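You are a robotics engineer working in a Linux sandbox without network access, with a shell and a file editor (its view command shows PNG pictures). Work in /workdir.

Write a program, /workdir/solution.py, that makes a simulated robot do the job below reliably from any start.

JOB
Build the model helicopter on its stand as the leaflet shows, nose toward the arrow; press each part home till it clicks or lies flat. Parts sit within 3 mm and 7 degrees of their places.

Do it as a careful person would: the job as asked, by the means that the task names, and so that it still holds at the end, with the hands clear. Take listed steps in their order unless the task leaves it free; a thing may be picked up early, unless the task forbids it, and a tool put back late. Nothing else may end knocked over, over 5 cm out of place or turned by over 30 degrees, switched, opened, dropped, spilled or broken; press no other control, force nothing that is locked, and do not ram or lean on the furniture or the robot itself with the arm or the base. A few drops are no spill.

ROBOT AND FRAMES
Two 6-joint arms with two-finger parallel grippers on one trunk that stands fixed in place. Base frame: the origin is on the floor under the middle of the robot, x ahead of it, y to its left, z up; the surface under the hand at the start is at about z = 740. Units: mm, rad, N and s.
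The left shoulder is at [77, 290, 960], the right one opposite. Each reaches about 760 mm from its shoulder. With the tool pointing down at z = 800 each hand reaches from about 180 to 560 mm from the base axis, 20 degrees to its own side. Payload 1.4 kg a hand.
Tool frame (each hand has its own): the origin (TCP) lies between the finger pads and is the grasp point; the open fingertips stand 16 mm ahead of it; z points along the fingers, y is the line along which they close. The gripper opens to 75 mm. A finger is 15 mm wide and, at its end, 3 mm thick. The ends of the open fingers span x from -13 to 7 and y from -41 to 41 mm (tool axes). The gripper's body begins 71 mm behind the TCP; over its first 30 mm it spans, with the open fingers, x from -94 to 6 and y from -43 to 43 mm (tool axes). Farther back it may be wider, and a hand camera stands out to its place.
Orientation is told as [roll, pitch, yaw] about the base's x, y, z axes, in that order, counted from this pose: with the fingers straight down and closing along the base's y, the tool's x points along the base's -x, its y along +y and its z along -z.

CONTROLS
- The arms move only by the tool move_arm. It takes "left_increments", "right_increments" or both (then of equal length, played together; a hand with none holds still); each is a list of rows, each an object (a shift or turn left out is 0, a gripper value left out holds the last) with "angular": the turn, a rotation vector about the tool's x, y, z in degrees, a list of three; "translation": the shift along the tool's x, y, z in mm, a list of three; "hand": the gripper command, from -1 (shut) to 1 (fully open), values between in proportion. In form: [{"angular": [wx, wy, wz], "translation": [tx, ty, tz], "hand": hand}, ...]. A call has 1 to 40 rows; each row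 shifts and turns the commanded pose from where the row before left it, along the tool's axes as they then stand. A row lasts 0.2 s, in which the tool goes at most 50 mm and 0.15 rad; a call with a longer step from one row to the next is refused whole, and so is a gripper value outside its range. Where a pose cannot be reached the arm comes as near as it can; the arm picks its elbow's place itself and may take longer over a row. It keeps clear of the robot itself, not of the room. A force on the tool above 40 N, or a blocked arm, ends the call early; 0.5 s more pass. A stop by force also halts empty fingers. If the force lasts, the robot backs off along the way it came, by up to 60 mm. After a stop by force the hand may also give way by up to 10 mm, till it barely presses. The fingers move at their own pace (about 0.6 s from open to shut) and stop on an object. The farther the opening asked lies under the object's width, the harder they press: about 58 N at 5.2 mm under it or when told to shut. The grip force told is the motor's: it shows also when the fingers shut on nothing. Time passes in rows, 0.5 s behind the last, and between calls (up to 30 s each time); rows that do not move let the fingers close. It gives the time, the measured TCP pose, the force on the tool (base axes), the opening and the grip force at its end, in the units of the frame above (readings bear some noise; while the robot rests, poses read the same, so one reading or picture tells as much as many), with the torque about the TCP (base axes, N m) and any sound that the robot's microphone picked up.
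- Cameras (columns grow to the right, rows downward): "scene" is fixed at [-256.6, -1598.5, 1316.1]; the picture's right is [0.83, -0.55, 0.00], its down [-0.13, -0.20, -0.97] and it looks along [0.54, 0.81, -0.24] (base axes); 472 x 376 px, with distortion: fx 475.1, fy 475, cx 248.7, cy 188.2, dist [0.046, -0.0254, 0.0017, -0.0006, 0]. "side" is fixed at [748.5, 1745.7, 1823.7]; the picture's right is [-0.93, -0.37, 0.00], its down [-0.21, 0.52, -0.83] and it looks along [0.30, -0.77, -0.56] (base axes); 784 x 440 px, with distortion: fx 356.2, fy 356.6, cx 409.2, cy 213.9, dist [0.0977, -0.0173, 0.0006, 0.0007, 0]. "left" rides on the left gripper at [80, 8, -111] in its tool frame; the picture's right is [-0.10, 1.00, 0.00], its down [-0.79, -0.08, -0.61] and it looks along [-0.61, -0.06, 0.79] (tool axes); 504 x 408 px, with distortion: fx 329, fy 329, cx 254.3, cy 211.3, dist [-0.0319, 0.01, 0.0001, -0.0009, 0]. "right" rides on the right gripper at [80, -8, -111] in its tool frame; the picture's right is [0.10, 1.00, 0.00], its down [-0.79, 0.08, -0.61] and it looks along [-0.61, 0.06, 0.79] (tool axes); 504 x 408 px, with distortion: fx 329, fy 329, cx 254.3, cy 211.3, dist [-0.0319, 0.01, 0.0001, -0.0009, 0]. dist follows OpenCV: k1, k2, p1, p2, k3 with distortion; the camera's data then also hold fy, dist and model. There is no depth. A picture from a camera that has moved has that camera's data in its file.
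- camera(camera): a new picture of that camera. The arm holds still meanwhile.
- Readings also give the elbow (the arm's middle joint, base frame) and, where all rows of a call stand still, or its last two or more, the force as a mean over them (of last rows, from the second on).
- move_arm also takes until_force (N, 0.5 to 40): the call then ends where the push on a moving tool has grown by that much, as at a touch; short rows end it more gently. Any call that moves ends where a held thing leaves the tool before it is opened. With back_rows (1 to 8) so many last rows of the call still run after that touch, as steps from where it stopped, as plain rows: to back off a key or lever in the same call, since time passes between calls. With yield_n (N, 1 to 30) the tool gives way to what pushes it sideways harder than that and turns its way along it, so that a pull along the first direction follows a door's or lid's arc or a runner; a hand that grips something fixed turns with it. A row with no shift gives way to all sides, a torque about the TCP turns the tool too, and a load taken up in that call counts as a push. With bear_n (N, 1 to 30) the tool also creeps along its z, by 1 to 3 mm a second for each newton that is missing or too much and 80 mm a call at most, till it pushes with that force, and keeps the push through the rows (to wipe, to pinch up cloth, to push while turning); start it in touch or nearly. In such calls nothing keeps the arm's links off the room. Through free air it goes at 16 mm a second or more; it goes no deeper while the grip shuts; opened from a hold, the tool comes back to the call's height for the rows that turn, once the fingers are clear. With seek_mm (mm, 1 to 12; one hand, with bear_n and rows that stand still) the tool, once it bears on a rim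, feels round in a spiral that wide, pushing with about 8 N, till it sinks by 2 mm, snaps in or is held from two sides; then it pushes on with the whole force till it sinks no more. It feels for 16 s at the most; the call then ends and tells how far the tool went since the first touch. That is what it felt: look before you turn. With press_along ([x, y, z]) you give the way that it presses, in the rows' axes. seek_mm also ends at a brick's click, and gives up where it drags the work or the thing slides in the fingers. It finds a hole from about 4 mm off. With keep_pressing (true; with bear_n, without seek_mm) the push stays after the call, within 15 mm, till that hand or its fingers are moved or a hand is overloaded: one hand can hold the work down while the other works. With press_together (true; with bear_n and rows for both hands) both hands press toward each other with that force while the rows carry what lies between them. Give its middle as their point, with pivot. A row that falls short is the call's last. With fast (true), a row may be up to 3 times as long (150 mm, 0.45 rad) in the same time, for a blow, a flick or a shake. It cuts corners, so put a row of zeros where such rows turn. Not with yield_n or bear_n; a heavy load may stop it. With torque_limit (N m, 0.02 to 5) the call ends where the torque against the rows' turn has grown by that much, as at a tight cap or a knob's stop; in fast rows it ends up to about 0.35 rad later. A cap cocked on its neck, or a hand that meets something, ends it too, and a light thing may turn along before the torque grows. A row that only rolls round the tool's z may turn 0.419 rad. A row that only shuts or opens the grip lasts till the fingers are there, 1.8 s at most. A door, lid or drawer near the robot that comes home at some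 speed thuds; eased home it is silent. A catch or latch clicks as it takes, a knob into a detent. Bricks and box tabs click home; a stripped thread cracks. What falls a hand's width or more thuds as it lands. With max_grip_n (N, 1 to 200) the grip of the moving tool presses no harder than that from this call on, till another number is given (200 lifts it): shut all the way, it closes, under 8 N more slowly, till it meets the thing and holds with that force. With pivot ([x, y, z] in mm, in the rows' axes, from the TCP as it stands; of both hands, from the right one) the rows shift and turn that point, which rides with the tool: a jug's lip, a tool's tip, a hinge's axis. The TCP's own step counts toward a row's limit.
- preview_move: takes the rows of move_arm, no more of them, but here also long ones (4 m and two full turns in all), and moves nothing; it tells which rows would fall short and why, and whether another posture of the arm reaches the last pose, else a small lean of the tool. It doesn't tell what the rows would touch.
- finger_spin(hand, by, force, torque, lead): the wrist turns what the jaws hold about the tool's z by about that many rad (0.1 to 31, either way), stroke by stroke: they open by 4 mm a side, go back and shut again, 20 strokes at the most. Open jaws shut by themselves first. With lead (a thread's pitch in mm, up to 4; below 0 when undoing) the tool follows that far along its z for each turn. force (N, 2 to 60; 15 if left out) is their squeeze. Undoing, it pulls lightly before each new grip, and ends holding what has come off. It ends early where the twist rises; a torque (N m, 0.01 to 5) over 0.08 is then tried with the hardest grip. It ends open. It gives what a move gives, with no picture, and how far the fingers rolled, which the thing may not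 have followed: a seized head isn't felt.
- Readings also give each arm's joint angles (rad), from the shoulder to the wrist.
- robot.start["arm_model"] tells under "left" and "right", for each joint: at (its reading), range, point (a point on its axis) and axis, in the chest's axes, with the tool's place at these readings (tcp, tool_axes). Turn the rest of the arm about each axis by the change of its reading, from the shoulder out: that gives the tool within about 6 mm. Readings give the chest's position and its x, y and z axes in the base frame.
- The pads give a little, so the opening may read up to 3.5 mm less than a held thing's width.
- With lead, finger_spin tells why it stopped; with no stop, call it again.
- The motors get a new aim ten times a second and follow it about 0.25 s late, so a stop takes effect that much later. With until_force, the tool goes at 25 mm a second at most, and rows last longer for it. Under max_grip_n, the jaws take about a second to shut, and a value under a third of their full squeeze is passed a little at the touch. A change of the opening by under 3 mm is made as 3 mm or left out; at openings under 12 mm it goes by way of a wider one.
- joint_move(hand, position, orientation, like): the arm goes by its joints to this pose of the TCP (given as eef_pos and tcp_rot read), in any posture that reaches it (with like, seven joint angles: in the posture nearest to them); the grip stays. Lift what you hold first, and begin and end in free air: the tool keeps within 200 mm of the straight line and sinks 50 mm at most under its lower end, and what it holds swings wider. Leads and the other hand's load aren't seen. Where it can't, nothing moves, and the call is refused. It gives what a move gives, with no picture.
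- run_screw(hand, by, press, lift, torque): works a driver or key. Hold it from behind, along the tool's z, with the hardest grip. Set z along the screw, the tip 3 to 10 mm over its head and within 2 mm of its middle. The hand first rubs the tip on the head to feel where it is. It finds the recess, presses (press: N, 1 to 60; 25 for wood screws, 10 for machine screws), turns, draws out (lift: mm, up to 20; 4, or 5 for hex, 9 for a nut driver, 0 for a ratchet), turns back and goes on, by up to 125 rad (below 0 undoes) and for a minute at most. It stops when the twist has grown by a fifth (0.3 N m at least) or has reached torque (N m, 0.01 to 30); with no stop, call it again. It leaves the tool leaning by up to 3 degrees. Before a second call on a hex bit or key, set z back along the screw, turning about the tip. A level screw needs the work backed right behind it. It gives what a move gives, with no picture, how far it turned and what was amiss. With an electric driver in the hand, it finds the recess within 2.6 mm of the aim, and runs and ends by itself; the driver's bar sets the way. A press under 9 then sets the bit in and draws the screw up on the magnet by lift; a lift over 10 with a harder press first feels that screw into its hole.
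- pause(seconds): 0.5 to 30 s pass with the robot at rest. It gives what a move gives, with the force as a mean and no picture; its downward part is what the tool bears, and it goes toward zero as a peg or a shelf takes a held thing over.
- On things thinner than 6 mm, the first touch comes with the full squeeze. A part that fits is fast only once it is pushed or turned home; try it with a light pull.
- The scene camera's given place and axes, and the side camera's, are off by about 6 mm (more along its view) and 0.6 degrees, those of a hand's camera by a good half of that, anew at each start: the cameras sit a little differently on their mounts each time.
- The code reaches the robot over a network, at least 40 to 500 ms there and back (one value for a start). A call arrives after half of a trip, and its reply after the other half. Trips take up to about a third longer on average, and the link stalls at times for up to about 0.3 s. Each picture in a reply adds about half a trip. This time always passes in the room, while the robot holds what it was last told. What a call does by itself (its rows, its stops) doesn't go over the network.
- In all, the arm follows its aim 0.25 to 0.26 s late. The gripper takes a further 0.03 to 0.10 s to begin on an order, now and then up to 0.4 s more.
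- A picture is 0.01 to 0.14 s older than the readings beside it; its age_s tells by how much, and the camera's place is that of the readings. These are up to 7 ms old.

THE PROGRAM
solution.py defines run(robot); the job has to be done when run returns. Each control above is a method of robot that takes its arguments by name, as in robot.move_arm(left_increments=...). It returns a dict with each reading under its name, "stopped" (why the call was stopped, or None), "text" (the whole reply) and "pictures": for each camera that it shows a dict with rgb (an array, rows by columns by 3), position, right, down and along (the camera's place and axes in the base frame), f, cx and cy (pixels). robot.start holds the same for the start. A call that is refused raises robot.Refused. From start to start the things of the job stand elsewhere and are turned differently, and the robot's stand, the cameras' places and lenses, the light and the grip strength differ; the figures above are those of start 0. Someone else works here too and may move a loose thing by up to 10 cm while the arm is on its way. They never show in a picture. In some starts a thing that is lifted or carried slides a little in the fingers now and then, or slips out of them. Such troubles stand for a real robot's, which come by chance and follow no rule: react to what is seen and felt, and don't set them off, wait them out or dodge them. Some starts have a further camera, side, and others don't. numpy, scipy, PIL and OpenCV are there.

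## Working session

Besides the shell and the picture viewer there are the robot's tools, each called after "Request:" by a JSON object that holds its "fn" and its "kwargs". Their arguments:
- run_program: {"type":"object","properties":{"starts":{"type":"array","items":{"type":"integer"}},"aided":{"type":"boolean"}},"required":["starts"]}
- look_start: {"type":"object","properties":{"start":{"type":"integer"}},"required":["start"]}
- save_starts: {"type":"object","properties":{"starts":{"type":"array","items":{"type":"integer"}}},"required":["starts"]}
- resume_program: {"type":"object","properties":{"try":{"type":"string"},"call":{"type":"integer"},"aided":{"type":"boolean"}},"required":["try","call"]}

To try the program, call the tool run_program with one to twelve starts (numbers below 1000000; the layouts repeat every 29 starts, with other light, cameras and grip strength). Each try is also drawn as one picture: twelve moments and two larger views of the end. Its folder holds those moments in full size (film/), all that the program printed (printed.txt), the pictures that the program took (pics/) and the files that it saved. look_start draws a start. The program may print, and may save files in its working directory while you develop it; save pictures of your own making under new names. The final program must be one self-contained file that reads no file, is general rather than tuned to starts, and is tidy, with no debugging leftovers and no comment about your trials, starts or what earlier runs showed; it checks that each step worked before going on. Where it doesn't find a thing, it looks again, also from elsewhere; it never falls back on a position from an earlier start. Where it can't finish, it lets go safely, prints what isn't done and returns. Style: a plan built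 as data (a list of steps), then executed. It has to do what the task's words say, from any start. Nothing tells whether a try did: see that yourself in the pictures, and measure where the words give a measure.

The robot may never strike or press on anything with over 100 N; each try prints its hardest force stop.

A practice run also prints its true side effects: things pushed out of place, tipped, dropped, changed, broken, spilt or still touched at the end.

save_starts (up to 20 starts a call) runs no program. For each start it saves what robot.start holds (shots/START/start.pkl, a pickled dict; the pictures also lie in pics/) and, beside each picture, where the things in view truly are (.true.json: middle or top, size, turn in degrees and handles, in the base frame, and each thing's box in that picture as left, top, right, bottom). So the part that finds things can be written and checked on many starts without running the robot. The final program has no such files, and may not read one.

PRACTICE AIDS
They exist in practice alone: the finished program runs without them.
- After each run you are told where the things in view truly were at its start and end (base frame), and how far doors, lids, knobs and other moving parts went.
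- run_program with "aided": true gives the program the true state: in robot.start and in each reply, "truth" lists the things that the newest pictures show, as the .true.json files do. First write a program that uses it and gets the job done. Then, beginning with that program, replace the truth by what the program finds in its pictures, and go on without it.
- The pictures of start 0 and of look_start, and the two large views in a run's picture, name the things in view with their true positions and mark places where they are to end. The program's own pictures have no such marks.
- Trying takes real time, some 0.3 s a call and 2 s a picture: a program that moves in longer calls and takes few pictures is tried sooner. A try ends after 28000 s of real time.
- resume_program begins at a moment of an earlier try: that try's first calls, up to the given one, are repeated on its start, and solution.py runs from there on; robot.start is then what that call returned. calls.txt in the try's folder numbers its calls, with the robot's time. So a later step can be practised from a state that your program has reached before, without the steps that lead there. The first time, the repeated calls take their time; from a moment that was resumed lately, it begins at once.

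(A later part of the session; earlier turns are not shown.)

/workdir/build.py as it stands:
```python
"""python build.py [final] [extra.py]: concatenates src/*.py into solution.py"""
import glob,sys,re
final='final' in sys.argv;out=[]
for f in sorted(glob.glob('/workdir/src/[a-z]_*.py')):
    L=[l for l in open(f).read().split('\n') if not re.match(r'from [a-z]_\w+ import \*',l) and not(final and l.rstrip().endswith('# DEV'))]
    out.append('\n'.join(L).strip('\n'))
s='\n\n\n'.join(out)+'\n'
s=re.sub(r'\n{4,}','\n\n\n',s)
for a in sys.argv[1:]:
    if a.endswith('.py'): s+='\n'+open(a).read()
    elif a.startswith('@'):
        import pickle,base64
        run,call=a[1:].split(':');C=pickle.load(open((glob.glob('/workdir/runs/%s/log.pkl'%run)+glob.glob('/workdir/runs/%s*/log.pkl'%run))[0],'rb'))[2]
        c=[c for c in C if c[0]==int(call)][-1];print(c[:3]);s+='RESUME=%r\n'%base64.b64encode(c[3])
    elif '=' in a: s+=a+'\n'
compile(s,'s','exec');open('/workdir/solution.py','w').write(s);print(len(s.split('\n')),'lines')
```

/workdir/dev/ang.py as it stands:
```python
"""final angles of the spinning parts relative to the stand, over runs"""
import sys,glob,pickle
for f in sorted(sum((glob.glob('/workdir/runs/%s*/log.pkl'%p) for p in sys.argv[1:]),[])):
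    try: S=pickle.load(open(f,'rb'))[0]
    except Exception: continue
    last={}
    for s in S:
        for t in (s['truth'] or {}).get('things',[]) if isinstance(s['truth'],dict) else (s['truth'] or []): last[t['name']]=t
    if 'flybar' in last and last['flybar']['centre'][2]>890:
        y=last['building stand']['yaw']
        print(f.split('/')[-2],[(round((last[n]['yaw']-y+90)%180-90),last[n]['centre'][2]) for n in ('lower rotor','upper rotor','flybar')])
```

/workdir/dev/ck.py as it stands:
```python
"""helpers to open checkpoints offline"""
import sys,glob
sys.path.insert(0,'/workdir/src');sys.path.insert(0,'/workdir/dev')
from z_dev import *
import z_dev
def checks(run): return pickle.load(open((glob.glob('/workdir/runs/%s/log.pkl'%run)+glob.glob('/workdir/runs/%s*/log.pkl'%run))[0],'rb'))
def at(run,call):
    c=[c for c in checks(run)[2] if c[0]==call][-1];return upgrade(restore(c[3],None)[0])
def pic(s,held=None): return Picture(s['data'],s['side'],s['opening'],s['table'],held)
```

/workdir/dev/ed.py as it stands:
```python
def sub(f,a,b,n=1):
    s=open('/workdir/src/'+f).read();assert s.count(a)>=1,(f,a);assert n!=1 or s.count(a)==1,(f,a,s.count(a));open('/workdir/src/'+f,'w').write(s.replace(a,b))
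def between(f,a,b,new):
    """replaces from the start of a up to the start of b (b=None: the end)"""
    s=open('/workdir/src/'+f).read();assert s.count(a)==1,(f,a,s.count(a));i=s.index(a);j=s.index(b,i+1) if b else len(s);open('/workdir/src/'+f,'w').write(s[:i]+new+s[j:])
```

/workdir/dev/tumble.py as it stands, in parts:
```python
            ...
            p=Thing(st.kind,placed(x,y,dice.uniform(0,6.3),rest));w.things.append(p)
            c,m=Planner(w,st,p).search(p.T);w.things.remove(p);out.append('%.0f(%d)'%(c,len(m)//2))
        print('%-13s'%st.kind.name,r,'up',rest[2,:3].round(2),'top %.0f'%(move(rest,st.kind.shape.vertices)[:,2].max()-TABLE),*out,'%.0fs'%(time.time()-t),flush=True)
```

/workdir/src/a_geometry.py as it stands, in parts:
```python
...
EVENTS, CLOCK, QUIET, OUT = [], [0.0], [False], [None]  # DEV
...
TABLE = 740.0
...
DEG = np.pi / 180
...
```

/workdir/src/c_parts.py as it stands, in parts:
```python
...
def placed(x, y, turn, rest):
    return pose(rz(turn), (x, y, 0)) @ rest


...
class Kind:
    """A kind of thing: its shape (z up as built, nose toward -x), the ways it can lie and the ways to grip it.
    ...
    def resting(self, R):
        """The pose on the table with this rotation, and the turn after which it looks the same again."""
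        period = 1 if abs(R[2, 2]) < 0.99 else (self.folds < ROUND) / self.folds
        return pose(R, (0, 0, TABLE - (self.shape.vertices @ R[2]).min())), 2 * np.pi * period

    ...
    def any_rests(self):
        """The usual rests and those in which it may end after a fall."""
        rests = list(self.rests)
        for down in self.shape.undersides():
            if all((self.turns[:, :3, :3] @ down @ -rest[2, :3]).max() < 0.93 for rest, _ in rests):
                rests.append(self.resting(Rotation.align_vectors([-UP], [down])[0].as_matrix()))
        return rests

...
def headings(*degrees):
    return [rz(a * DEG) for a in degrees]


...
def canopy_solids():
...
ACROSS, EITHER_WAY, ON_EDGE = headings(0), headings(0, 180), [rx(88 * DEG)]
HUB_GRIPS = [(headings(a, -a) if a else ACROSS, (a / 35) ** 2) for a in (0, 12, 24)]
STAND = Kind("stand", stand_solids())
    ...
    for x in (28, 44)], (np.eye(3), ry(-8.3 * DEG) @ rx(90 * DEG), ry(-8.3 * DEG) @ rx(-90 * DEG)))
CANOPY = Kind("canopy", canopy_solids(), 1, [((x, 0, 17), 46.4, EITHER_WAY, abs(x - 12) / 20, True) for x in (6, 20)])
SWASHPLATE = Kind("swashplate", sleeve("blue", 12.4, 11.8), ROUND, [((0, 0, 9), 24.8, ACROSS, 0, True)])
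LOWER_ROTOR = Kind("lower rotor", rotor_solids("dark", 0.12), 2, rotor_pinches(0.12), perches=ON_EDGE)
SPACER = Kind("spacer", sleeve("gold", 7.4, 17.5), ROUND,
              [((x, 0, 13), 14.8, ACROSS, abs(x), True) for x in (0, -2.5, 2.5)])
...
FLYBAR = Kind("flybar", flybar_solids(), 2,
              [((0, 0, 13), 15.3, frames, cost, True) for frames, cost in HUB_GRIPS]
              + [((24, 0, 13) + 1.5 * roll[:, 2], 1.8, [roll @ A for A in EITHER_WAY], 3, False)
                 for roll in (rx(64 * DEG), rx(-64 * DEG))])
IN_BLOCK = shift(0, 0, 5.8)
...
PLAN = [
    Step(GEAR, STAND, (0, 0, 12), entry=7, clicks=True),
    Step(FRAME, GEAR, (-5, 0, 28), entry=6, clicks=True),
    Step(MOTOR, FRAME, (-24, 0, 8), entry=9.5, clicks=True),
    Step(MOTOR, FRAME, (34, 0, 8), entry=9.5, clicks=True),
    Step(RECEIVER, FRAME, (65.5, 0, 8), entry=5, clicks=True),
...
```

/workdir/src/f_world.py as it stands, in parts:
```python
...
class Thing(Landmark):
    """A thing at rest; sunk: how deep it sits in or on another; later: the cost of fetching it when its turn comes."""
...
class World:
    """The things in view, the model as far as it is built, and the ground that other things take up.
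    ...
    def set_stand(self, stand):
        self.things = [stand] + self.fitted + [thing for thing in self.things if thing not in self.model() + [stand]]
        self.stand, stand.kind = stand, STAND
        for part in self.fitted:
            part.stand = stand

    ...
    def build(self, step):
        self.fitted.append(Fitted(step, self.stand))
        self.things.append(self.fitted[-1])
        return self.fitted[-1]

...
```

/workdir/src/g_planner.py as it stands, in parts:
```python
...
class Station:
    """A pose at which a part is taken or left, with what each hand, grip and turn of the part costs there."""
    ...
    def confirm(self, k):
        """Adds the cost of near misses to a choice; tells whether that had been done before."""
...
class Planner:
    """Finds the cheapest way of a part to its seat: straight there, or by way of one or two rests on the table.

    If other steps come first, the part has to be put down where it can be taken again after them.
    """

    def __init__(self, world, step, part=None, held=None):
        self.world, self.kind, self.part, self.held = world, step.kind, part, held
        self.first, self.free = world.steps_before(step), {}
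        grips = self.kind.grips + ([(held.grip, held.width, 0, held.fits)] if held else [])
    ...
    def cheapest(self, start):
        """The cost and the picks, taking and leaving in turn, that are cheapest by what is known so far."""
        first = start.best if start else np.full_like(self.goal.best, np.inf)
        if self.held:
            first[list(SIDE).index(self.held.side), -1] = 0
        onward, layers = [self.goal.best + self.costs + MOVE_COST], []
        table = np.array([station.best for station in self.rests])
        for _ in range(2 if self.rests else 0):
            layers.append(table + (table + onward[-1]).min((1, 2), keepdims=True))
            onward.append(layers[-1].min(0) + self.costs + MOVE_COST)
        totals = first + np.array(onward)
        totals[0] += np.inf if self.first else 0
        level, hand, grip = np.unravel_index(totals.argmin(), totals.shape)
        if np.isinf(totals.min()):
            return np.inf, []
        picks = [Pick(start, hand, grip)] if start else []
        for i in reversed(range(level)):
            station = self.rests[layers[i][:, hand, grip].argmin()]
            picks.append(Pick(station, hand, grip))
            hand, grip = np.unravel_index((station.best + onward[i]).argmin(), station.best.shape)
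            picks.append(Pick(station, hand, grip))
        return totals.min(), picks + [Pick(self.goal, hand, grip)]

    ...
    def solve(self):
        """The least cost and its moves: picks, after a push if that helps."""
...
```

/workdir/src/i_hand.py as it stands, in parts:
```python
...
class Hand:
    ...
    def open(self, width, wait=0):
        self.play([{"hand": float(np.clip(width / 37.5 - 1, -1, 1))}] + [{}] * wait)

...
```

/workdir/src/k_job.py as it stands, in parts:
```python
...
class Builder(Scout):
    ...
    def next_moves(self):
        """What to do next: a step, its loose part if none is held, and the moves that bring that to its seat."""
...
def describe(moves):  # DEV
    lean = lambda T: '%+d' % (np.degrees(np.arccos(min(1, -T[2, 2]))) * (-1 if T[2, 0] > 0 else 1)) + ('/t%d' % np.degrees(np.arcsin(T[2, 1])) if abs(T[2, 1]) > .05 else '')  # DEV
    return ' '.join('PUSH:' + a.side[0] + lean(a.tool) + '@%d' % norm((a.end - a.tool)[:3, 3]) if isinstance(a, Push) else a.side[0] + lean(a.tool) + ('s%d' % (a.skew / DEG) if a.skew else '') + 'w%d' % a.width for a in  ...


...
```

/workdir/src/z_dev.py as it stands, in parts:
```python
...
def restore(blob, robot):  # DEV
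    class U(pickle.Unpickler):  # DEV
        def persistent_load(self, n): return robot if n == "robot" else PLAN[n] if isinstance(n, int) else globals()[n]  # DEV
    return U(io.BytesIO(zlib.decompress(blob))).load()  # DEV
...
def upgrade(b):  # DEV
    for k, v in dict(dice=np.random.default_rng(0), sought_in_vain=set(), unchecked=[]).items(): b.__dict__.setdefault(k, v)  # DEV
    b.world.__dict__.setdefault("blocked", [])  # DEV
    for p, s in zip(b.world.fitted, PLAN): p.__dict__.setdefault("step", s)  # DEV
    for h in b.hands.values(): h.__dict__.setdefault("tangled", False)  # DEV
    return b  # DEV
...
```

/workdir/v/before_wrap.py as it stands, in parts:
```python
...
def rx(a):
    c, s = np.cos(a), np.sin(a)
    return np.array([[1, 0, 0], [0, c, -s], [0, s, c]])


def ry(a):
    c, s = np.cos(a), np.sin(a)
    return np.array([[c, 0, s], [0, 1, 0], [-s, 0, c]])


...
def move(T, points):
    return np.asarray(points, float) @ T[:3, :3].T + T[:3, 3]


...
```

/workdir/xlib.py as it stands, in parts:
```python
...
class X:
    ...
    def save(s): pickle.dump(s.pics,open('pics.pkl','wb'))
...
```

```bash
cd /workdir && awk '/== canopy/{f=1} f' runs/047_start138/log.txt | grep -v "^ *[0-9]* *model \|locate\| leg " | cut -c1-170 | head -90
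```

```text
  800 == canopy l+0w46 l+0w46 l+10w46 l+10w46
  825 down [-0.5 -0.1 -0.3] None [ 1.6  0.4 -0.1]
  826 shut [-0.5 -0.1 -0.3] width 46.2 46.4 [-0.4  0.  -0.2]
  826 grip [-0.   0.   0.4  1.2 -0.1  1.9] q 0.64 269 [(np.float64(0.64), 269), (np.float64(0.66), 269)]
  828 CHECK 441
  828 == canopy l+0w46 l+10w46 l+10w46
  838    held q 0.64 0.64 269 [-0.1 -0.6  0.  -0.9 -0.   1.1]
  845 set down [-0.2  0.  -0.4] None [0.1 0.  1.2]
  848 CHECK 455
  848 == canopy l+10w46 l+10w46
  869 down [ 0.5 -0.9 -0.6] None [-0.7  0.1  0.6]
  870 shut [ 0.7 -0.8 -0.3] width 46.0 46.4 [-0.3  0.2  0.8]
  870 grip [-0.   0.1  0.8 -0.9 -0.1  0.2] q 0.84 251 [(np.float64(0.84), 251), (np.float64(0.84), 251)]
  872 CHECK 468
  872 == canopy l+9w46
  879    held q 0.27 0.36 217 [-1.6  5.  -2.3  6.8 -0.6 -6.3]
  883    held q 0.26 0.51 218 [-3.5 11.7  1.8 -6.  -0.2 -4.8]
  883 slid
  883 CHECK 476
  883 == canopy l-4/t3w46 l+10w46 l+10w46
  886    > stopped in row 6 (left hand): the held thing left the tool
  886 DROPPED
  886 find canopy 0.06 0.10 0.10 0.60 0.20 0.17 0.12 [311.7 107.  773.8]
  886 CHECK 478
  886 == canopy 
  886 TROUBLE no way was found to bring the canopy to its place
  886 CHECK 478
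  886 search canopy
  915 find canopy 0.20 0.10 0.14 0.04 0.00 0.02 0.29 0.15 0.24 0.10 0.12 [311.7 104.1 773.8]
  915 == canopy 
  915 TROUBLE no way was found to bring the canopy to its place
  915 CHECK 491
  915 search canopy
  947 find canopy 0.19 0.07 0.00 0.03 0.19 0.22 0.13 0.12 [332.7 128.9 773.8]
  978 find canopy 0.09 0.04 0.14 0.07 0.00 0.00 0.03 0.19 0.19 0.17 0.17 0.12 0.11 0.21 [ 846.6 -444.8  773.8]
  994 find None  None
 1010 find None  None
 1022 find None  None
 1031 find canopy 0.12 0.12 0.04 0.05 0.02 0.06 [ 841.2 -438.7  773.8]
 1052 find None  None
 1072 find None  None
 1094 find canopy 0.11 0.05 0.05 0.08 0.03 0.07 0.21 0.21 0.20 0.14 0.08 0.08 0.08 [313.8 103.8 773.8]
 1113 find canopy 0.16 0.15 0.11 0.15 0.13 0.24 0.08 0.07 0.07 0.04 [323.8 102.  773.8]
 1125 find None  None
 1138 find canopy 0.10 0.08 0.09 0.11 0.11 0.03 0.11 0.08 0.04 0.06 0.06 0.08 0.07 [666.8 611.8 740. ]
 1158 find None  None
 1174 find None  None
 1174 TROUBLE the canopy is nowhere to be seen
 1174 CHECK 575
 1174 search canopy
 1199 find canopy 0.09 0.22 0.05 0.01 0.04 0.20 0.24 0.24 0.12 [333.  130.4 773.8]
 1230 find canopy 0.03 0.09 0.00 0.15 0.07 0.17 0.00 0.18 0.20 0.18 0.12 0.10 0.19 0.24 [ 846.4 -444.3  773.8]
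 1249 find None  None
 1271 find None  None
 1282 find None  None
 1291 find canopy 0.09 0.10 0.07 0.01 0.03 0.02 [ 841.1 -449.   773.8]
 1310 find canopy 0.11 0.08 0.13 0.07 0.16 0.12 0.13 0.08 0.07 0.13 0.17 0.10 [ 208.3 -610.6  786.5]
 1330 find None  None
 1350 find canopy 0.00 0.10 0.00 0.10 0.07 0.10 0.08 0.22 0.23 [330.1 131.5 773.8]
 1365 find None  None
 1378 find None  None
 1390 find canopy 0.06 0.04 0.10 0.09 0.07 0.12 0.08 0.04 0.07 0.07 0.08 0.04 0.07 [670.5 597.  740. ]
 1402 find None  None
 1417 find None  None
 1417 TROUBLE the canopy is nowhere to be seen
 1417 CHECK 659
 1417 search canopy
 1442 find canopy 0.18 0.20 0.11 0.06 0.01 0.21 0.15 0.24 0.14 [333.  130.  773.8]
 1472 find canopy 0.02 0.09 0.05 0.17 0.15 0.00 0.00 0.20 0.18 0.14 0.13 0.10 0.11 0.22 [ 846.1 -444.2  773.8]
 1489 find None  None
 1502 find None  None
 1515 find canopy 0.02 0.02 0.11 0.04 0.10 0.03 0.03 [ 838.5 -417.2  773.8]
 1527 moving
 1528 moving
 1529 moving
 1530 moving
 1531 find canopy 0.10 0.09 0.10 0.10 0.06 [ 839.9 -445.5  773.8]
 1549 find None  None
 1561 find None  None
 1582 find canopy 0.08 0.15 0.06 0.09 0.22 0.19 0.24 [330.4 133.7 773.8]
 1598 find None  None
 1612 find None  None
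 1621 find canopy 0.14 0.12 0.09 0.09 0.08 0.08 0.05 0.07 0.05 [745.7 600.  740. ]
 1632 find None  None
 1645 find canopy 0.03 0.10 0.09 0.09 [334.3 139.8 773.8]
 1645 TROUBLE the canopy is nowhere to be seen
```

```bash
cd /workdir && python dev/lv.py 047_start138 list | awk 'NR>78 && NR<112' | cut -c1-110; grep -n "def find" -A48 src/h_sight.py | sed -n 1,110p | grep -v "# DEV"
```

```text
78 758 r grip:main shaft:0.53
79 768 r 
80 770 r held:main shaft:0.50 model:model_48:0.59 locate:frame:0.59
81 815 l measure:canopy:0.69
82 817 l measure:canopy:0.64
83 826 l grip:canopy:0.64
84 835 l 
85 838 l held:canopy:0.64
86 848 l measure:canopy:0.64
87 860 l measure:canopy:0.81
88 862 l measure:canopy:0.77
89 870 l grip:canopy:0.84
90 877 l 
91 879 l held:canopy:0.27
92 881 l 
93 883 l held:canopy:0.51
94 886 l measure:canopy:0.86
95 897 l measure:canopy:0.62
96 901 l 
97 904 l 
98 908 l 
99 911 l 
100 915 l 
101 929 l 
102 933 l 
103 936 l 
104 940 l 
105 943 l 
106 947 l 
107 959 r 
108 963 r 
109 966 r 
110 971 r 
224:    def find(self, kinds, pictures, near=None, within=np.inf, tumbled=False, least=0.25):
225-        """Looks for one more thing of one of these kinds, and adds it to the world if it is there."""
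226-        finders = [Finder(picture, self.cal.camera(picture), self.hidden(picture)) for picture in pictures]
227-        searches = [(kind, kind.rests, 1.0) for kind in kinds]
228-        searches += [(kind, kind.any_rests[len(kind.rests):], 0.85) for kind in kinds if tumbled]
229-        judged = []
230-        for kind, rests, odds in searches:
231-            guesses = [guess for finder in finders for guess in finder.find(kind.shape, rests, near, within)]
232-            guesses.sort(key=lambda guess: -guess[0])
233-            distinct = []
234-            for score, T in guesses:
235-                if score > max(0.3, guesses[0][0] - 0.3) and not any(kind.alike(T, other) for other in distinct):
236-                    distinct.append(T)
237-            judged += [(odds * score, *rest) for score, *rest in (self.judge(kind, T, finders) for T in distinct[:7])]
238-        score, thing, views = max(judged, key=lambda j: j[0], default=(0, None, None))
240-        if score < least:
241-            return None
242-        for picture in views[:2]:
243-            self.measure(picture, thing)
244-        if thing.kind is BLOCK_WITH_SHAFT:
245-            self.world.things.append(Thing(BLOCK, thing.T))
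246-            thing = Thing(SHAFT, thing.T @ IN_BLOCK, sunk=24)
247-        self.world.things.append(thing)
248-        return thing
249-
250:    def find_model(self, pictures):
251-        """Looks for the stand with all that is on it; tells whether it is there."""
252-        world, things = self.world, self.world.things
253-        world.things = [thing for thing in things if thing not in world.model()]
254-        found = self.find([model_after(world.done())], pictures)
255-        world.things = things
256-        if found:
257-            world.set_stand(found)
258-        return bool(found)
259-
260-    def map_ground(self, pictures, smallest):
261-        """Marks patches of ground over some size that no picture shows as bare table or as one of the known things."""
262-        bare = GRID[..., 0] < 230
263-        cells = np.dstack([GRID, np.full(GRID.shape[:2], TABLE)])
264-        for picture in pictures:
265-            view = inv(self.cal.camera(picture))
266-            known = picture.covered([(thing.kind.shape, view @ thing.T) for thing in self.world.things], 4)
267-            free = np.maximum(picture.colour_maps()[0] / 255, known) * (known | ~self.hidden(picture))
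268-            seen = move(view, cells)
269-            uv = picture.project(seen)
270-            in_view = picture.inside(uv) & (seen[..., 2] > 0)
271-            bare |= in_view & (sample(cv2.medianBlur(free.astype(np.float32), 5), uv) > 0.4)
272-        for size, operation in ((5, cv2.MORPH_OPEN), (round(smallest / CELL), cv2.MORPH_CLOSE)):
273-            bare = cv2.morphologyEx(bare.astype(np.uint8), operation, np.ones((size, size), np.uint8)) > 0
274-        self.world.room = CELL * (ndimage.distance_transform_edt(bare) - ndimage.distance_transform_edt(~bare))
```

```bash
cd /workdir && python dev/lv.py 047_start138 89-94 c=3 >/dev/null; python -c "
from PIL import Image
im=Image.open('v/a.png');print(im.size); im.thumbnail((1300,1300)); im.save('v/a.png')"
```

```text
(1512, 816)
```

View /workdir/v/a.png

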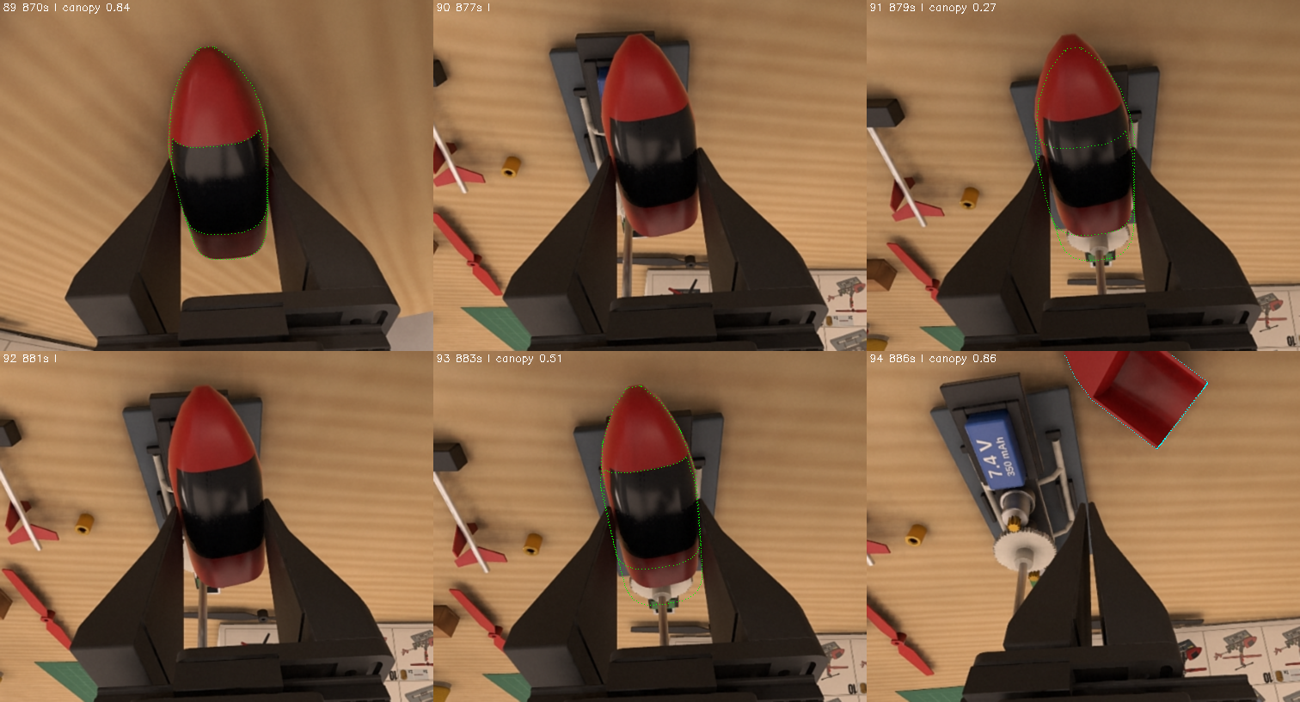

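```bash
cd /workdir && cat > dev/rests.py <<'E'
import sys; sys.path.insert(0,'dev')
from ck import *
np.set_printoptions(precision=2,suppress=True,linewidth=200)
QUIET[0]=True
def world_for(step):
    w=World(); w.safe_height=TABLE+65
    w.set_stand(Thing(STAND,placed(470,0,90*DEG,STAND.rests[0][0])))
    for s in PLAN[:PLAN.index(step)]: w.build(s)
    return w
names=sys.argv[1:]
for step in PLAN:
    k=step.kind
    if step is PLAN[3] or names and not any(n in k.name for n in names): continue
    for i,(rest,period) in enumerate(k.any_rests):
        if i<len(k.rests): continue
        out=[]
        for x,y,turn in ((340,170,0),(340,170,120),(480,-220,240)):
            w=world_for(step);part=Thing(k,placed(x,y,turn*DEG,rest));w.things.append(part)
            c,m=Planner(w,step,part).solve();out.append('%.0f(%d)'%(c,len(m)))
        print(k.name,i,'up',rest[2,:3],' '.join(out),flush=True)
E
(OMP_NUM_THREADS=1 timeout 550 python dev/rests.py gear frame motor receiver battery shaft > v/r_a.txt 2>&1 &); OMP_NUM_THREADS=1 timeout 550 python dev/rests.py canopy tail swash spacer flybar upper > v/r_b.txt 2>&1; cat v/r_a.txt v/r_b.txt; grep -n "def undersides" -A16 src/a_geometry.py
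```

```text
landing gear 1 up [ 0.    0.42 -0.91] inf(0) inf(0) inf(0)
landing gear 2 up [-0.  0. -1.] inf(0) inf(0) inf(0)
frame 1 up [-0.04  0.89 -0.45] 17(4) 17(4) 17(4)
frame 2 up [-0.04 -0.89 -0.45] 19(6) 20(6) 19(6)
frame 3 up [-0.05  1.    0.  ] 11(2) 13(4) 10(2)
frame 4 up [-0.05 -1.    0.  ] 13(4) 23(5) 18(6)
frame 5 up [ 0.24  0.   -0.97] inf(0) inf(0) inf(0)
frame 6 up [ 0.16  0.39 -0.91] inf(0) inf(0) inf(0)
frame 7 up [ 0.16 -0.39 -0.91] inf(0) inf(0) inf(0)
motor 2 up [-0.  0. -1.] 14(4) 14(4) 14(4)
receiver 1 up [1. 0. 0.] 22(2) 16(2) 15(4)
receiver 2 up [-0.  0. -1.] 17(6) 18(6) 17(6)
receiver 3 up [-0. -1.  0.] 11(4) 14(4) 21(2)
battery 1 up [-0.  0. -1.] inf(0) inf(0) inf(0)
battery 2 up [0. 1. 0.] 12(4) 12(4) 12(4)
battery 3 up [1. 0. 0.] 16(2) 11(2) 19(2)
main shaft 1 up [ 0.47 -0.61  0.64] 5(2) 5(2) 13(2)
main shaft 2 up [0. 0. 1.] 5(2) 5(2) 5(2)
canopy 1 up [ 0.5   0.04 -0.87] inf(0) inf(0) inf(0)
canopy 2 up [-1.  0.  0.] 16(4) 10(4) 6(2)
tail boom 3 up [0.   0.91 0.42] 11(4) 11(4) 11(4)
tail boom 4 up [-0.   -0.91  0.42] 11(4) 11(4) 11(4)
tail boom 5 up [ 0.08 -0.69 -0.72] 20(6) 20(6) 19(6)
tail boom 6 up [ 0.08  0.69 -0.72] 20(6) 19(6) 19(6)
tail boom 7 up [ 0.16  0.   -0.99] 32(7) 21(6) 26(6)
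tail boom 8 up [1. 0. 0.] 23(6) 14(4) 25(6)
swashplate 1 up [-0.  0. -1.] inf(0) inf(0) inf(0)
swashplate 2 up [ 0.92 -0.38 -0.  ] 10(2) 7(2) 16(2)
spacer 1 up [ 0.38  0.92 -0.  ] 12(2) 24(2) 11(2)
spacer 2 up [-0.  0. -1.] inf(0) inf(0) inf(0)
upper rotor 1 up [-0.  0. -1.] 24(6) 26(6) 24(6)
upper rotor 2 up [ 0.02 -0.98  0.21] 15(4) 14(4) 14(4)
flybar 1 up [-0.  0. -1.] inf(0) inf(0) inf(0)
flybar 2 up [ 0.06  1.   -0.  ] 25(5) 23(4) 25(5)
flybar 3 up [ 0.07 -0.71 -0.71] inf(0) inf(0) inf(0)
175:    def undersides(self):
176-        """The directions that can point down when the shape rests on a table."""
177-        middles = [corners.mean(0) for corners, _ in self.pieces]
178-        corners = self.vertices - np.average(middles, 0, [ConvexHull(corners).volume for corners, _ in self.pieces])
179-        rocks = 0.1 * unit([way for way in product((0, -1, 1), repeat=3)])
180-        downs = np.unique(ConvexHull(corners).equations[:, :3].round(3), axis=0)
181-        heights = (unit(downs[:, None] + rocks) @ corners.T).max(-1)
182-        return [unit(downs[i]) for i in heights[:, 0].argsort() if heights[i].min() > heights[i, 0] - 0.08]
183-
184-    def hit(self, eye, rays, grow=0.0):
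185-        """Where eye + t * ray first enters the shape: t (inf for a miss) and the solid's number."""
186-        best, which, way = np.full(len(rays), np.inf), np.full(len(rays), -1), unit(rays)
187-        for index, (planes, middle, radius) in enumerate(self.solids):
188-            to = middle - eye
189-            near = np.flatnonzero(to @ to - (way @ to) ** 2 < (radius + 2 * abs(grow)) ** 2)
190-            if len(near):
191-                rate = rays[near] @ planes[:, :3].T
```

```bash
cd /workdir && python - <<'E'
import sys; sys.path.insert(0,'dev')
from ed import *
f='c_parts.py'
sub(f,'''CANOPY = Kind("canopy", canopy_solids(), 1, [((x, 0, 17), 46.4, EITHER_WAY, abs(x - 12) / 20, True) for x in (6, 20)])''',
'''CANOPY = Kind("canopy", canopy_solids(), 1,
              [((x, 0, 17), 46.4, EITHER_WAY, abs(x - 12) / 20, True) for x in (6, 20)]
              + [((x, 0, 12), 46.4, [ry(np.pi) @ A for A in EITHER_WAY], 0, False, 80) for x in (0, 15)],
              perches=[ry(105 * DEG)])''')
sub(f,'''              [((0, 0, 13), 15.3, frames, cost, True) for frames, cost in HUB_GRIPS]
''','''              [((0, 0, 13), 15.3, frames, cost, True) for frames, cost in HUB_GRIPS]
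              + [((0, 0, 4), 15.3, [ry(np.pi) @ A for A in headings(90, -90)], 1, False, 100)]
''')
E
(OMP_NUM_THREADS=1 timeout 550 python dev/rests.py canopy > v/r_a.txt 2>&1 &); OMP_NUM_THREADS=1 timeout 550 python dev/rests.py flybar > v/r_b.txt 2>&1; sleep 20; cat v/r_a.txt v/r_b.txt
```

```text
canopy 1 up [ 0.5   0.04 -0.87] 17(4) 13(4) 13(4)
canopy 2 up [-1.  0.  0.] 16(4) 10(4) 6(2)
flybar 1 up [-0.  0. -1.] inf(0) inf(0) inf(0)
flybar 2 up [ 0.06  1.   -0.  ] 22(6) 23(4) 25(5)
flybar 3 up [ 0.07 -0.71 -0.71] 22(6) 22(6) inf(0)
```

```bash
cd /workdir && diff -r old/src_047 src | grep -v pycache | head -30; OMP_NUM_THREADS=1 timeout 500 python - <<'E'
import sys; sys.path.insert(0,'dev')
from ck import *
np.set_printoptions(precision=2,suppress=True,linewidth=200)
QUIET[0]=True
step=PLAN[-1];k=FLYBAR
w=World(); w.safe_height=TABLE+65
w.set_stand(Thing(STAND,placed(470,0,90*DEG,STAND.rests[0][0])))
for s in PLAN[:-1]: w.build(s)
for i,(rest,period) in enumerate(k.any_rests):
    part=Thing(k,placed(400,260,30*DEG,rest));w.things.append(part)
    p=Planner(w,step,part);st=Station(p,w,part.T,taking=True)
    for j in np.argsort(st.cost.min(0))[:150]: st.confirm(j)
    g=np.flatnonzero(np.isfinite(st.best.min(0)))
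    print(i,rest[2],len(g),sorted({(round(float(p.widths[x]),1),)+tuple(np.round(move(p.grips[x],[[0,0,8]])[0]/4).astype(int).tolist()) for x in g})[:8])
    c,m=p.solve();print('   ',c,describe(m),[x.part[2,:3] for x in m])
    w.things.remove(part)
E
```

```text
diff -r old/src_047/c_parts.py src/c_parts.py
194c194,197
< CANOPY = Kind("canopy", canopy_solids(), 1, [((x, 0, 17), 46.4, EITHER_WAY, abs(x - 12) / 20, True) for x in (6, 20)])
---
> CANOPY = Kind("canopy", canopy_solids(), 1,
>               [((x, 0, 17), 46.4, EITHER_WAY, abs(x - 12) / 20, True) for x in (6, 20)]
>               + [((x, 0, 12), 46.4, [ry(np.pi) @ A for A in EITHER_WAY], 0, False, 80) for x in (0, 15)],
>               perches=[ry(105 * DEG)])
201a205
>               + [((0, 0, 4), 15.3, [ry(np.pi) @ A for A in headings(90, -90)], 1, False, 100)]
0 [  0.   0.   1. 740.] 202 [(1.8, 6, -1, 4), (1.8, 6, 0, 3), (1.8, 6, 1, 4), (15.3, -1, 0, 4), (15.3, 0, 0, 2), (15.3, 0, 0, 3), (15.3, 0, 0, 4), (15.3, 1, 0, 4)]
    5.189659867964827 l-19w15 l-19w15 [array([0., 0., 1.]), array([0., 0., 1.])]
1 [ -0.    0.   -1.  757.4] 54 [(15.3, 0, -1, 0), (15.3, 0, -1, 2), (15.3, 0, 0, 0), (15.3, 0, 0, 1), (15.3, 0, 1, 0), (15.3, 0, 1, 2)]
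    inf  []
2 [  0.06   1.    -0.   747.74] 12 [(15.3, 0, -1, 1), (15.3, 0, 1, 1)]
    23.239192778242767 l-15/t-3w15 l-15/t-3w15 l+26/t25w1 l+64/t-64w1 l-19w15 l-19w15 [array([ 0.06,  1.  , -0.  ]), array([ 0.06,  1.  , -0.  ]), array([ 0.06,  1.  , -0.  ]), array([ 0., -0.,  1.]), array([0., 0., 1.]), array([0., 0., 1.])]
3 [  0.07  -0.71  -0.71 757.73] 58 [(15.3, 0, -1, 0), (15.3, 0, -1, 1), (15.3, 0, 0, 1), (15.3, 0, 1, 0), (15.3, 0, 1, 1)]
    21.88640968408969 l+45/t4w15 l+3/t-3w15 l+26/t25w1 l+64/t-64w1 l-19w15 l-19w15 [array([ 0.07, -0.71, -0.71]), array([-0.06, -1.  , -0.  ]), array([ 0.06,  1.  , -0.  ]), array([ 0., -0.,  1.]), array([0., 0., 1.]), array([0., 0., 1.])]
```

```bash
cd /workdir && python - <<'E'
import sys; sys.path.insert(0,'dev')
from ed import *
sub('c_parts.py','''                 for roll in (rx(64 * DEG), rx(-64 * DEG))])''','''                 for roll in (rx(64 * DEG), rx(-64 * DEG))], perches=[rx(112 * DEG)])''')
E
OMP_NUM_THREADS=1 timeout 300 python dev/rests.py flybar; OMP_NUM_THREADS=1 timeout 250 python - <<'E'
import sys; sys.path.insert(0,'dev')
from ck import *
np.set_printoptions(precision=2,suppress=True,linewidth=200)
C=checks('047_start138')[2];c=[c for c in C if c[0]==478][0];b=upgrade(restore(c[3],None)[0])
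step,part,m=b.next_moves();print(step.kind.name,describe(m),[x.part[:3,3] for x in m],[x.part[2,:3] for x in m])
E
```

```text
flybar 1 up [-0.  0. -1.] inf(0) inf(0) inf(0)
flybar 2 up [ 0.06  1.   -0.  ] 22(6) 23(4) 25(5)
flybar 3 up [ 0.07 -0.71 -0.71] 22(6) 22(6) inf(0)
canopy r+54w46 r-50w46 r-55w46 r+50w46 l+10w46 l+10w46 [array([311.71, 107.25, 773.79]), array([ 370. , -270. ,  796.1]), array([ 370. , -270. ,  796.1]), array([370., 170., 740.]), array([370., 170., 740.]), array([328.33,  19.6 , 788.  ])] [array([ 0.5 ,  0.04, -0.87]), array([-0.97,  0.  , -0.26]), array([-0.97,  0.  , -0.26]), array([0., 0., 1.]), array([-0.,  0.,  1.]), array([-0.,  0.,  1.])]
```

```bash
cd /workdir && OMP_NUM_THREADS=1 timeout 500 python - <<'E'
import sys; sys.path.insert(0,'dev')
from ck import *
np.set_printoptions(precision=2,suppress=True,linewidth=200)
QUIET[0]=True
step=PLAN[-1];k=FLYBAR
w=World(); w.safe_height=TABLE+65
w.set_stand(Thing(STAND,placed(470,0,90*DEG,STAND.rests[0][0])))
for s in PLAN[:-1]: w.build(s)
p=Planner(w,step)
def grips(rest):
    out=set()
    for turn in range(0,360,30):
        st=Station(p,w,placed(400,260,turn*DEG,rest))
        for j in np.argsort(st.cost.min(0))[:60]: st.confirm(j)
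        out|={int(g) for j,g in enumerate(st.grip) if j in st.checked and np.isfinite(st.cost[:,j].min())}
    return out
G={n:grips(r) for n,r in [('up',k.rests[0][0]),('down',k.any_rests[1][0]),('side',k.any_rests[2][0]),('135',k.any_rests[3][0])]+[('p%d'%a,k.resting(rx(a*DEG))[0]) for a in (100,112,122)]}
for a in G: print(a,len(G[a]),{b:len(G[a]&G[b]) for b in G if b!=a})
E
```

```text
up 66 {'down': 0, 'side': 0, '135': 0, 'p100': 0, 'p112': 0, 'p122': 0}
down 46 {'up': 0, 'side': 0, '135': 28, 'p100': 2, 'p112': 10, 'p122': 10}
side 34 {'up': 0, 'down': 0, '135': 7, 'p100': 18, 'p112': 18, 'p122': 14}
135 88 {'up': 0, 'down': 28, 'side': 7, 'p100': 44, 'p112': 64, 'p122': 68}
p100 58 {'up': 0, 'down': 2, 'side': 18, '135': 44, 'p112': 58, 'p122': 54}
p112 82 {'up': 0, 'down': 10, 'side': 18, '135': 64, 'p100': 58, 'p122': 76}
p122 84 {'up': 0, 'down': 10, 'side': 14, '135': 68, 'p100': 54, 'p112': 76}
```

```bash
cd /workdir && python - <<'E'
import sys; sys.path.insert(0,'dev')
from ed import *
sub('g_planner.py','range(2 if self.rests else 0)','range(3 if self.rests else 0)')
sub('g_planner.py','by way of one or two rests on the table','by way of up to three rests on the table')
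E
time OMP_NUM_THREADS=1 timeout 500 python dev/rests.py flybar canopy; python build.py @047_start138:478; python - <<'E'
import sys; sys.path.insert(0,'/workdir/dev')
from ck import *
print([c[:3] for c in checks('047_start138')[2] if c[0] in (476,478)])
E
```

```text
canopy 1 up [ 0.5   0.04 -0.87] 17(4) 13(4) 13(4)
canopy 2 up [-1.  0.  0.] 16(4) 10(4) 6(2)
flybar 1 up [-0.  0. -1.] 28(8) 28(8) 28(8)
flybar 2 up [ 0.06  1.   -0.  ] 22(6) 23(4) 25(5)
flybar 3 up [ 0.07 -0.71 -0.71] 22(6) 22(6) 28(8)
(478, 7, False)
2563 lines
[(476, 7, True), (478, 7, False), (478, 7, False)]
real	1m59.556s
user	1m49.319s
sys	0m10.075s
```

```bash
cd /workdir && sed -i 's/if c\[0\]==int(call)\]\[-1\]/if c[0]==int(call)][0]/' build.py && python build.py @047_start138:478 STEPS=9
```

```text
(478, 7, False)
2564 lines
```

Request:
{"fn": "resume_program", "kwargs": {"try": "047_start138", "call": 478}}

```text
start 138: the program ran to its end; ended at 1567 s after 354 calls; force stops 0; side effects: none; picture: runs/048_start138/film.png
truly, at the start (base frame, mm): building stand middle [395.0, 27.0, 749.0], turned 8.0 degrees; flight battery middle [637.0, 401.0, 749.0], turned -162.0 degrees; lower rotor middle [676.0, 129.0, 747.0], turned -94.0 degrees; rotor spacer middle [463.0, -96.0, 749.0], turned -85.0 degrees; upper rotor middle [678.0, -215.0, 747.0], turned 179.0 degrees; landing gear middle [413.0, 191.0, 757.0], turned -172.0 degrees; helicopter frame middle [608.0, 207.0, 758.0], turned -90.0 degrees; motor middle [341.0, -228.0, 749.0], turned -1.0 degrees; motor middle [432.0, -291.0, 749.0], turned 176.0 degrees; main shaft middle [513.0, -322.0, 756.0], turned -138.0 degrees; receiver middle [421.0, -225.0, 749.0], turned -109.0 degrees; tail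 boom middle [419.0, -145.0, 757.0], turned 1.0 degrees; canopy middle [517.0, 363.0, 761.0], turned 176.0 degrees; flybar middle [575.0, -85.0, 749.0], turned 135.0 degrees; shaft block middle [622.0, -280.0, 755.0], turned -90.0 degrees
truly, at the end (base frame, mm): building stand middle [424.0, 28.0, 749.0], turned 7.0 degrees; flight battery middle [352.0, 21.0, 797.0], turned -175.0 degrees; swashplate middle [638.0, -348.0, 746.0], turned -111.0 degrees; lower rotor middle [676.0, 129.0, 747.0], turned -94.0 degrees; upper rotor middle [678.0, -215.0, 747.0], turned 179.0 degrees; landing gear middle [424.0, 28.0, 769.0], turned -174.0 degrees; helicopter frame middle [419.0, 27.0, 798.0], turned 5.0 degrees; motor middle [453.0, 30.0, 806.0], turned -114.0 degrees; motor middle [395.0, 25.0, 806.0], turned 143.0 degrees; main shaft middle [424.0, 28.0, 846.0], turned -69.0 degrees; receiver middle [484.0, 33.0, 797.0], turned -175.0 degrees; tail boom middle [569.0, 41.0, 813.0], turned 5.0 degrees; canopy middle [333.0, 19.0, 810.0], turned 6.0 degrees; flybar middle [333.0, -392.0, 749.0], turned 32.0 degrees; dust cover middle [315.0, -750.0, 779.0], turned -90.0 degrees
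Not done: fit the swashplate; fit the lower rotor; fit the spacer; fit the upper rotor; fit the flybar
234 MB, cpu 48, time 1567, calls 832, pictures 60
```

```bash
cd /workdir && grep -E "==|DROPPED|TROUBLE|missed|not there|slid|   >|refit|missing|find|stand\?" runs/048_start138/log.txt | grep -v slide | cut -c1-130 | head -50
```

```text
  886 == canopy r+54w46 r-50w46 r-55w46 r+50w46 l+10w46 l+10w46
  920 == canopy r-50w46 r-55w46 r+50w46 l+10w46 l+10w46
  949 not there
  949 find canopy 0.20 0.08 0.10 0.14 0.03 0.07 0.00 [ 386.5 -305.4  786.5]
  949 find canopy 0.20 0.10 0.04 0.02 0.02 0.02 0.06 [ 387.4 -305.1  786.5]
  957 find canopy 0.02 0.02 0.00 0.03 0.13 0.04 0.06 0.04 [ 395.7 -182.8  773.8]
  967 find canopy 0.02 0.07 0.02 0.04 0.00 0.02 0.01 0.13 0.05 0.04 0.06 0.04 0.04 0.03 [ 395.7 -182.8  773.8]
  992 find canopy 0.13 0.03 0.12 0.06 0.07 0.00 0.05 0.39 0.43 0.09 0.11 0.19 0.14 0.27 [ 395.1 -185.5  773.8]
  992 == canopy l+49w46 l-55w46 l-55w46 l+50w46 l+10w46 l+10w46
 1027 == canopy l-55/t-3w46 l-55w46 l+50w46 l+10w46 l+10w46
 1042 slid
 1054 not there
 1054 find canopy 0.26 0.12 0.13 0.25 0.10 0.11 0.03 [380.1 269.1 786.5]
 1054 == canopy l-45w46 l+45w46 l+10w46 l+10w46
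 1078 == canopy l+44w46 l+10w46 l+10w46
 1099 == canopy l+10w46 l+10w46
 1118 == canopy l+9w46
 1151    > heard: snap
 1157 == tail boom r+54/t54w5 r-35/t-35w5 l+14w15 l+14w15
 1174 not there
 1174 find tail boom 0.56 0.20 0.28 0.12 0.12 0.07 0.07 0.07 [ 355.4 -113.9  748.8]
 1197 == tail boom r-35/t-35w4 l+14w15 l+14w15
 1222 == tail boom l+14w15 l+14w15
 1255 == tail boom l+14w15
 1267 slid
 1267 == tail boom l+17w15
 1334 == tail boom l+17w15
 1395 == tail boom l+18w15
 1471 == tail boom l+18w15 l+14w15 l+14w15
 1488 slid
 1494 == tail boom l+14w15 l+14w15
 1511 == tail boom l+14w15
 1553    > heard: snap
```

```bash
cd /workdir && for r in runs/047_*; do echo "$(basename $r): $(grep -E "DROPPED|TROUBLE|missed|slid$|refit|missing|stand\?|beyond|untangle|stopped|pop|swing|search|cannot" $r/log.txt | sed -E 's/^ *([0-9]+) +(> )?/\1 /; s/ \[.*//; s/stopped in row [0-9]+ \(([lr])[a-z]+ hand\):/\1/; s/the held thing left the tool/left/; s/the arm was blocked/blocked/' | cut -c1-40 | head -22 | tr '\n' ';')"; done; python dev/ang.py 047_start121 047_start122 047_start127 047_start128 047_start133 047_start135 047_start139 047_start140 047_start144 2>&1 | tail -9 | cut -c1-120
```

```text
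047_start121: 969 slid;1364 slid;2101 TROUBLE no way was found to bring t;2101 search spacer;2141 TROUBLE no way was found to bring t;2141 search spacer;2218 search spacer;2261 TROUBLE no way was found to bring t;2261 search spacer;2348 slid;2386 TROUBLE no way was found to bring t;2386 search spacer;
047_start122: 
047_start127: 
047_start128: 
047_start133: 632 missed;
047_start135: 
047_start138: 484 slid;883 slid;886 l left;886 DROPPED;886 TROUBLE no way was found to bring th;886 search canopy;915 TROUBLE no way was found to bring th;915 search canopy;1174 TROUBLE the canopy is nowhere to be;1174 search canopy;1417 TROUBLE the canopy is nowhere to be;1417 search canopy;1645 TROUBLE the canopy is nowhere to be;
047_start139: 391 missed;
047_start140: 
047_start144: 1383 slid;1819 l left;1819 DROPPED;
```

```bash
cd /workdir && awk '$1>=2030 && $1<=2520' runs/047_start121/log.txt | grep -v "^ *[0-9]* *model \|locate\| leg \|CHECK\| low \| press " | cut -c1-150 | head -60; cat dev/ang.py | head -20
```

```text
 2032    held q 0.83 0.82 209 [ 0.1 -1.4  0.4  0.5 -0.1 -0.3]
 2044 land [-0.3  0.3  0.1] [-0.7  0.  49.9] h 49.9 F [-2.2 -1.  -0.7]
 2070 slide [-0.2  0.1  0. ] [-0.   0.3  0.9] h 1.4 F [-0.2  0.   2.1]
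 2077 relaxed [-0.4  0.6  0.2] [0.1 0.2 0.9] h 1.23 F [ 0.2 -0.1  1.3]
 2082 RESULT lower rotor [-1.8 -0.5 -0.6  1.1  0.   1.5] q 0.73 0.83 251
 2082 == spacer r-19w14 r-19w14
 2101 not there
 2101 find spacer 0.31 0.34 0.17 0.13 0.13 [ 403.9 -176.6  757.5]
 2101 == spacer 
 2101 TROUBLE no way was found to bring the spacer to its place
 2101 search spacer
 2141 find spacer 0.40 0.44 0.26 0.22 0.24 0.35 0.29 0.27 [ 402.8 -174.2  757.5]
 2141 == spacer 
 2141 TROUBLE no way was found to bring the spacer to its place
 2141 search spacer
 2184 find spacer 0.41 0.30 0.27 0.18 0.30 0.18 0.26 0.18 [ 402.8 -174.3  740. ]
 2184 == spacer r-19w14 r-19w14
 2200 not there
 2200 find spacer 0.20 0.17 0.03 0.18 0.14 [ 402.7 -173.9  740. ]
 2200 find spacer 0.19 0.18 0.13 0.13 0.16 [ 403.  -174.1  740. ]
 2205 find spacer 0.23 0.25 0.07 0.13 0.12 0.11 0.15 [ 402.7 -174.7  757.5]
 2218 find spacer 0.23 0.25 0.08 0.11 0.06 0.15 0.13 0.04 [ 402.7 -174.7  757.5]
 2218 search spacer
 2250 find spacer 0.28 0.31 0.25 0.15 0.33 0.20 0.25 0.24 [ 394.2 -173.1  747.4]
 2250 == spacer r-12/t7s18w14 r+80w14
 2261 not there
 2261 find spacer 0.26 0.26 0.15 0.18 0.08 [ 402.8 -173.8  757.5]
 2261 == spacer 
 2261 TROUBLE no way was found to bring the spacer to its place
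 2261 search spacer
 2301 find spacer 0.29 0.22 0.29 0.21 0.22 0.24 0.28 0.22 [ 398.2 -179.   747.4]
 2301 == spacer r+16/t7w14 r+16/t-7w14 r+35/t7w14 r-54w14
 2313 not there
 2313 find spacer 0.25 0.20 0.29 0.22 0.17 [ 401.4 -180.   747.4]
 2329 down [ 0.3  0.6 -1. ] None [-0.9  0.1  0.2]
 2331 shut [ 0.2  0.2 -0.5] width 12.9 14.8 [ 0.1  0.  -0.2]
 2331 grip [-0.   0.  -0.2 -2.5 -0.   0.1] q 0.28 41 [(np.float64(0.28), 41), (np.float64(0.31), 41)]
 2333 == spacer r+16/t-7w12 r+35/t7w14 r-54w14
 2348    held q 0.26 0.58 41 [-0.5 -0.1  0.6  4.4  0.1 -1.6]
 2348 slid
 2359 set down [-2.8 -0.9  2.4] None [-0.5  0.3  0.7]
 2368 == spacer r+35/t7w14 r-54w14
 2386 not there
 2386 find spacer 0.52 0.38 0.60 0.25 0.23 [ 371.8 -251.5  757.5]
 2386 == spacer 
 2386 TROUBLE no way was found to bring the spacer to its place
 2386 search spacer
 2428 find spacer 0.54 0.44 0.20 0.25 0.27 0.25 0.21 0.24 [ 373.  -254.1  740. ]
 2428 == spacer r-19w14 r-19w14
 2455 down [ 0.6  0.  -0.3] None [-0.6 -0.   0.5]
 2457 shut [ 0.6  0.  -0.2] width 13.6 14.8 [-0.1 -0.   0.3]
 2457 grip [ 0.   0.1 -0.   0.6  0.1 -0.2] q 0.49 41 [(np.float64(0.49), 41), (np.float64(0.53), 42)]
 2459 == spacer r-20w13
 2470    held q 0.69 0.72 41 [ 0.1 -0.9 -0.   0.8 -0.  -0.9]
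 2481 land [-0.1  0.1  0. ] [-0.1  0.1 32.4] h 32.49 F [1.8 0.  0.2]
 2502 slide [ 0.3  0.1 -0. ] [-0.  -0.2  1. ] h 1.64 F [ 0.4 -0.3  2.5]
 2509 relaxed [ 0.6  0.5 -0.2] [ 0.  -0.8  1.1] h 1.17 F [-0.8 -0.   0.2]
 2514 RESULT spacer [-0.  -0.7  0.  -0.1  0.5 -0.1] q 0.73 0.74 39
 2514 == upper rotor r+45/t-45s38w1 r+59/t-59s24w1 r-14w17 r-14w17
"""final angles of the spinning parts relative to the stand, over runs"""
import sys,glob,pickle
for f in sorted(sum((glob.glob('/workdir/runs/%s*/log.pkl'%p) for p in sys.argv[1:]),[])):
    try: S=pickle.load(open(f,'rb'))[0]
    except Exception: continue
    last={}
    for s in S:
        for t in (s['truth'] or {}).get('things',[]) if isinstance(s['truth'],dict) else (s['truth'] or []): last[t['name']]=t
    if 'flybar' in last and last['flybar']['centre'][2]>890:
        y=last['building stand']['yaw']
        print(f.split('/')[-2],[(round((last[n]['yaw']-y+90)%180-90),last[n]['centre'][2]) for n in ('lower rotor','upper rotor','flybar')])
```

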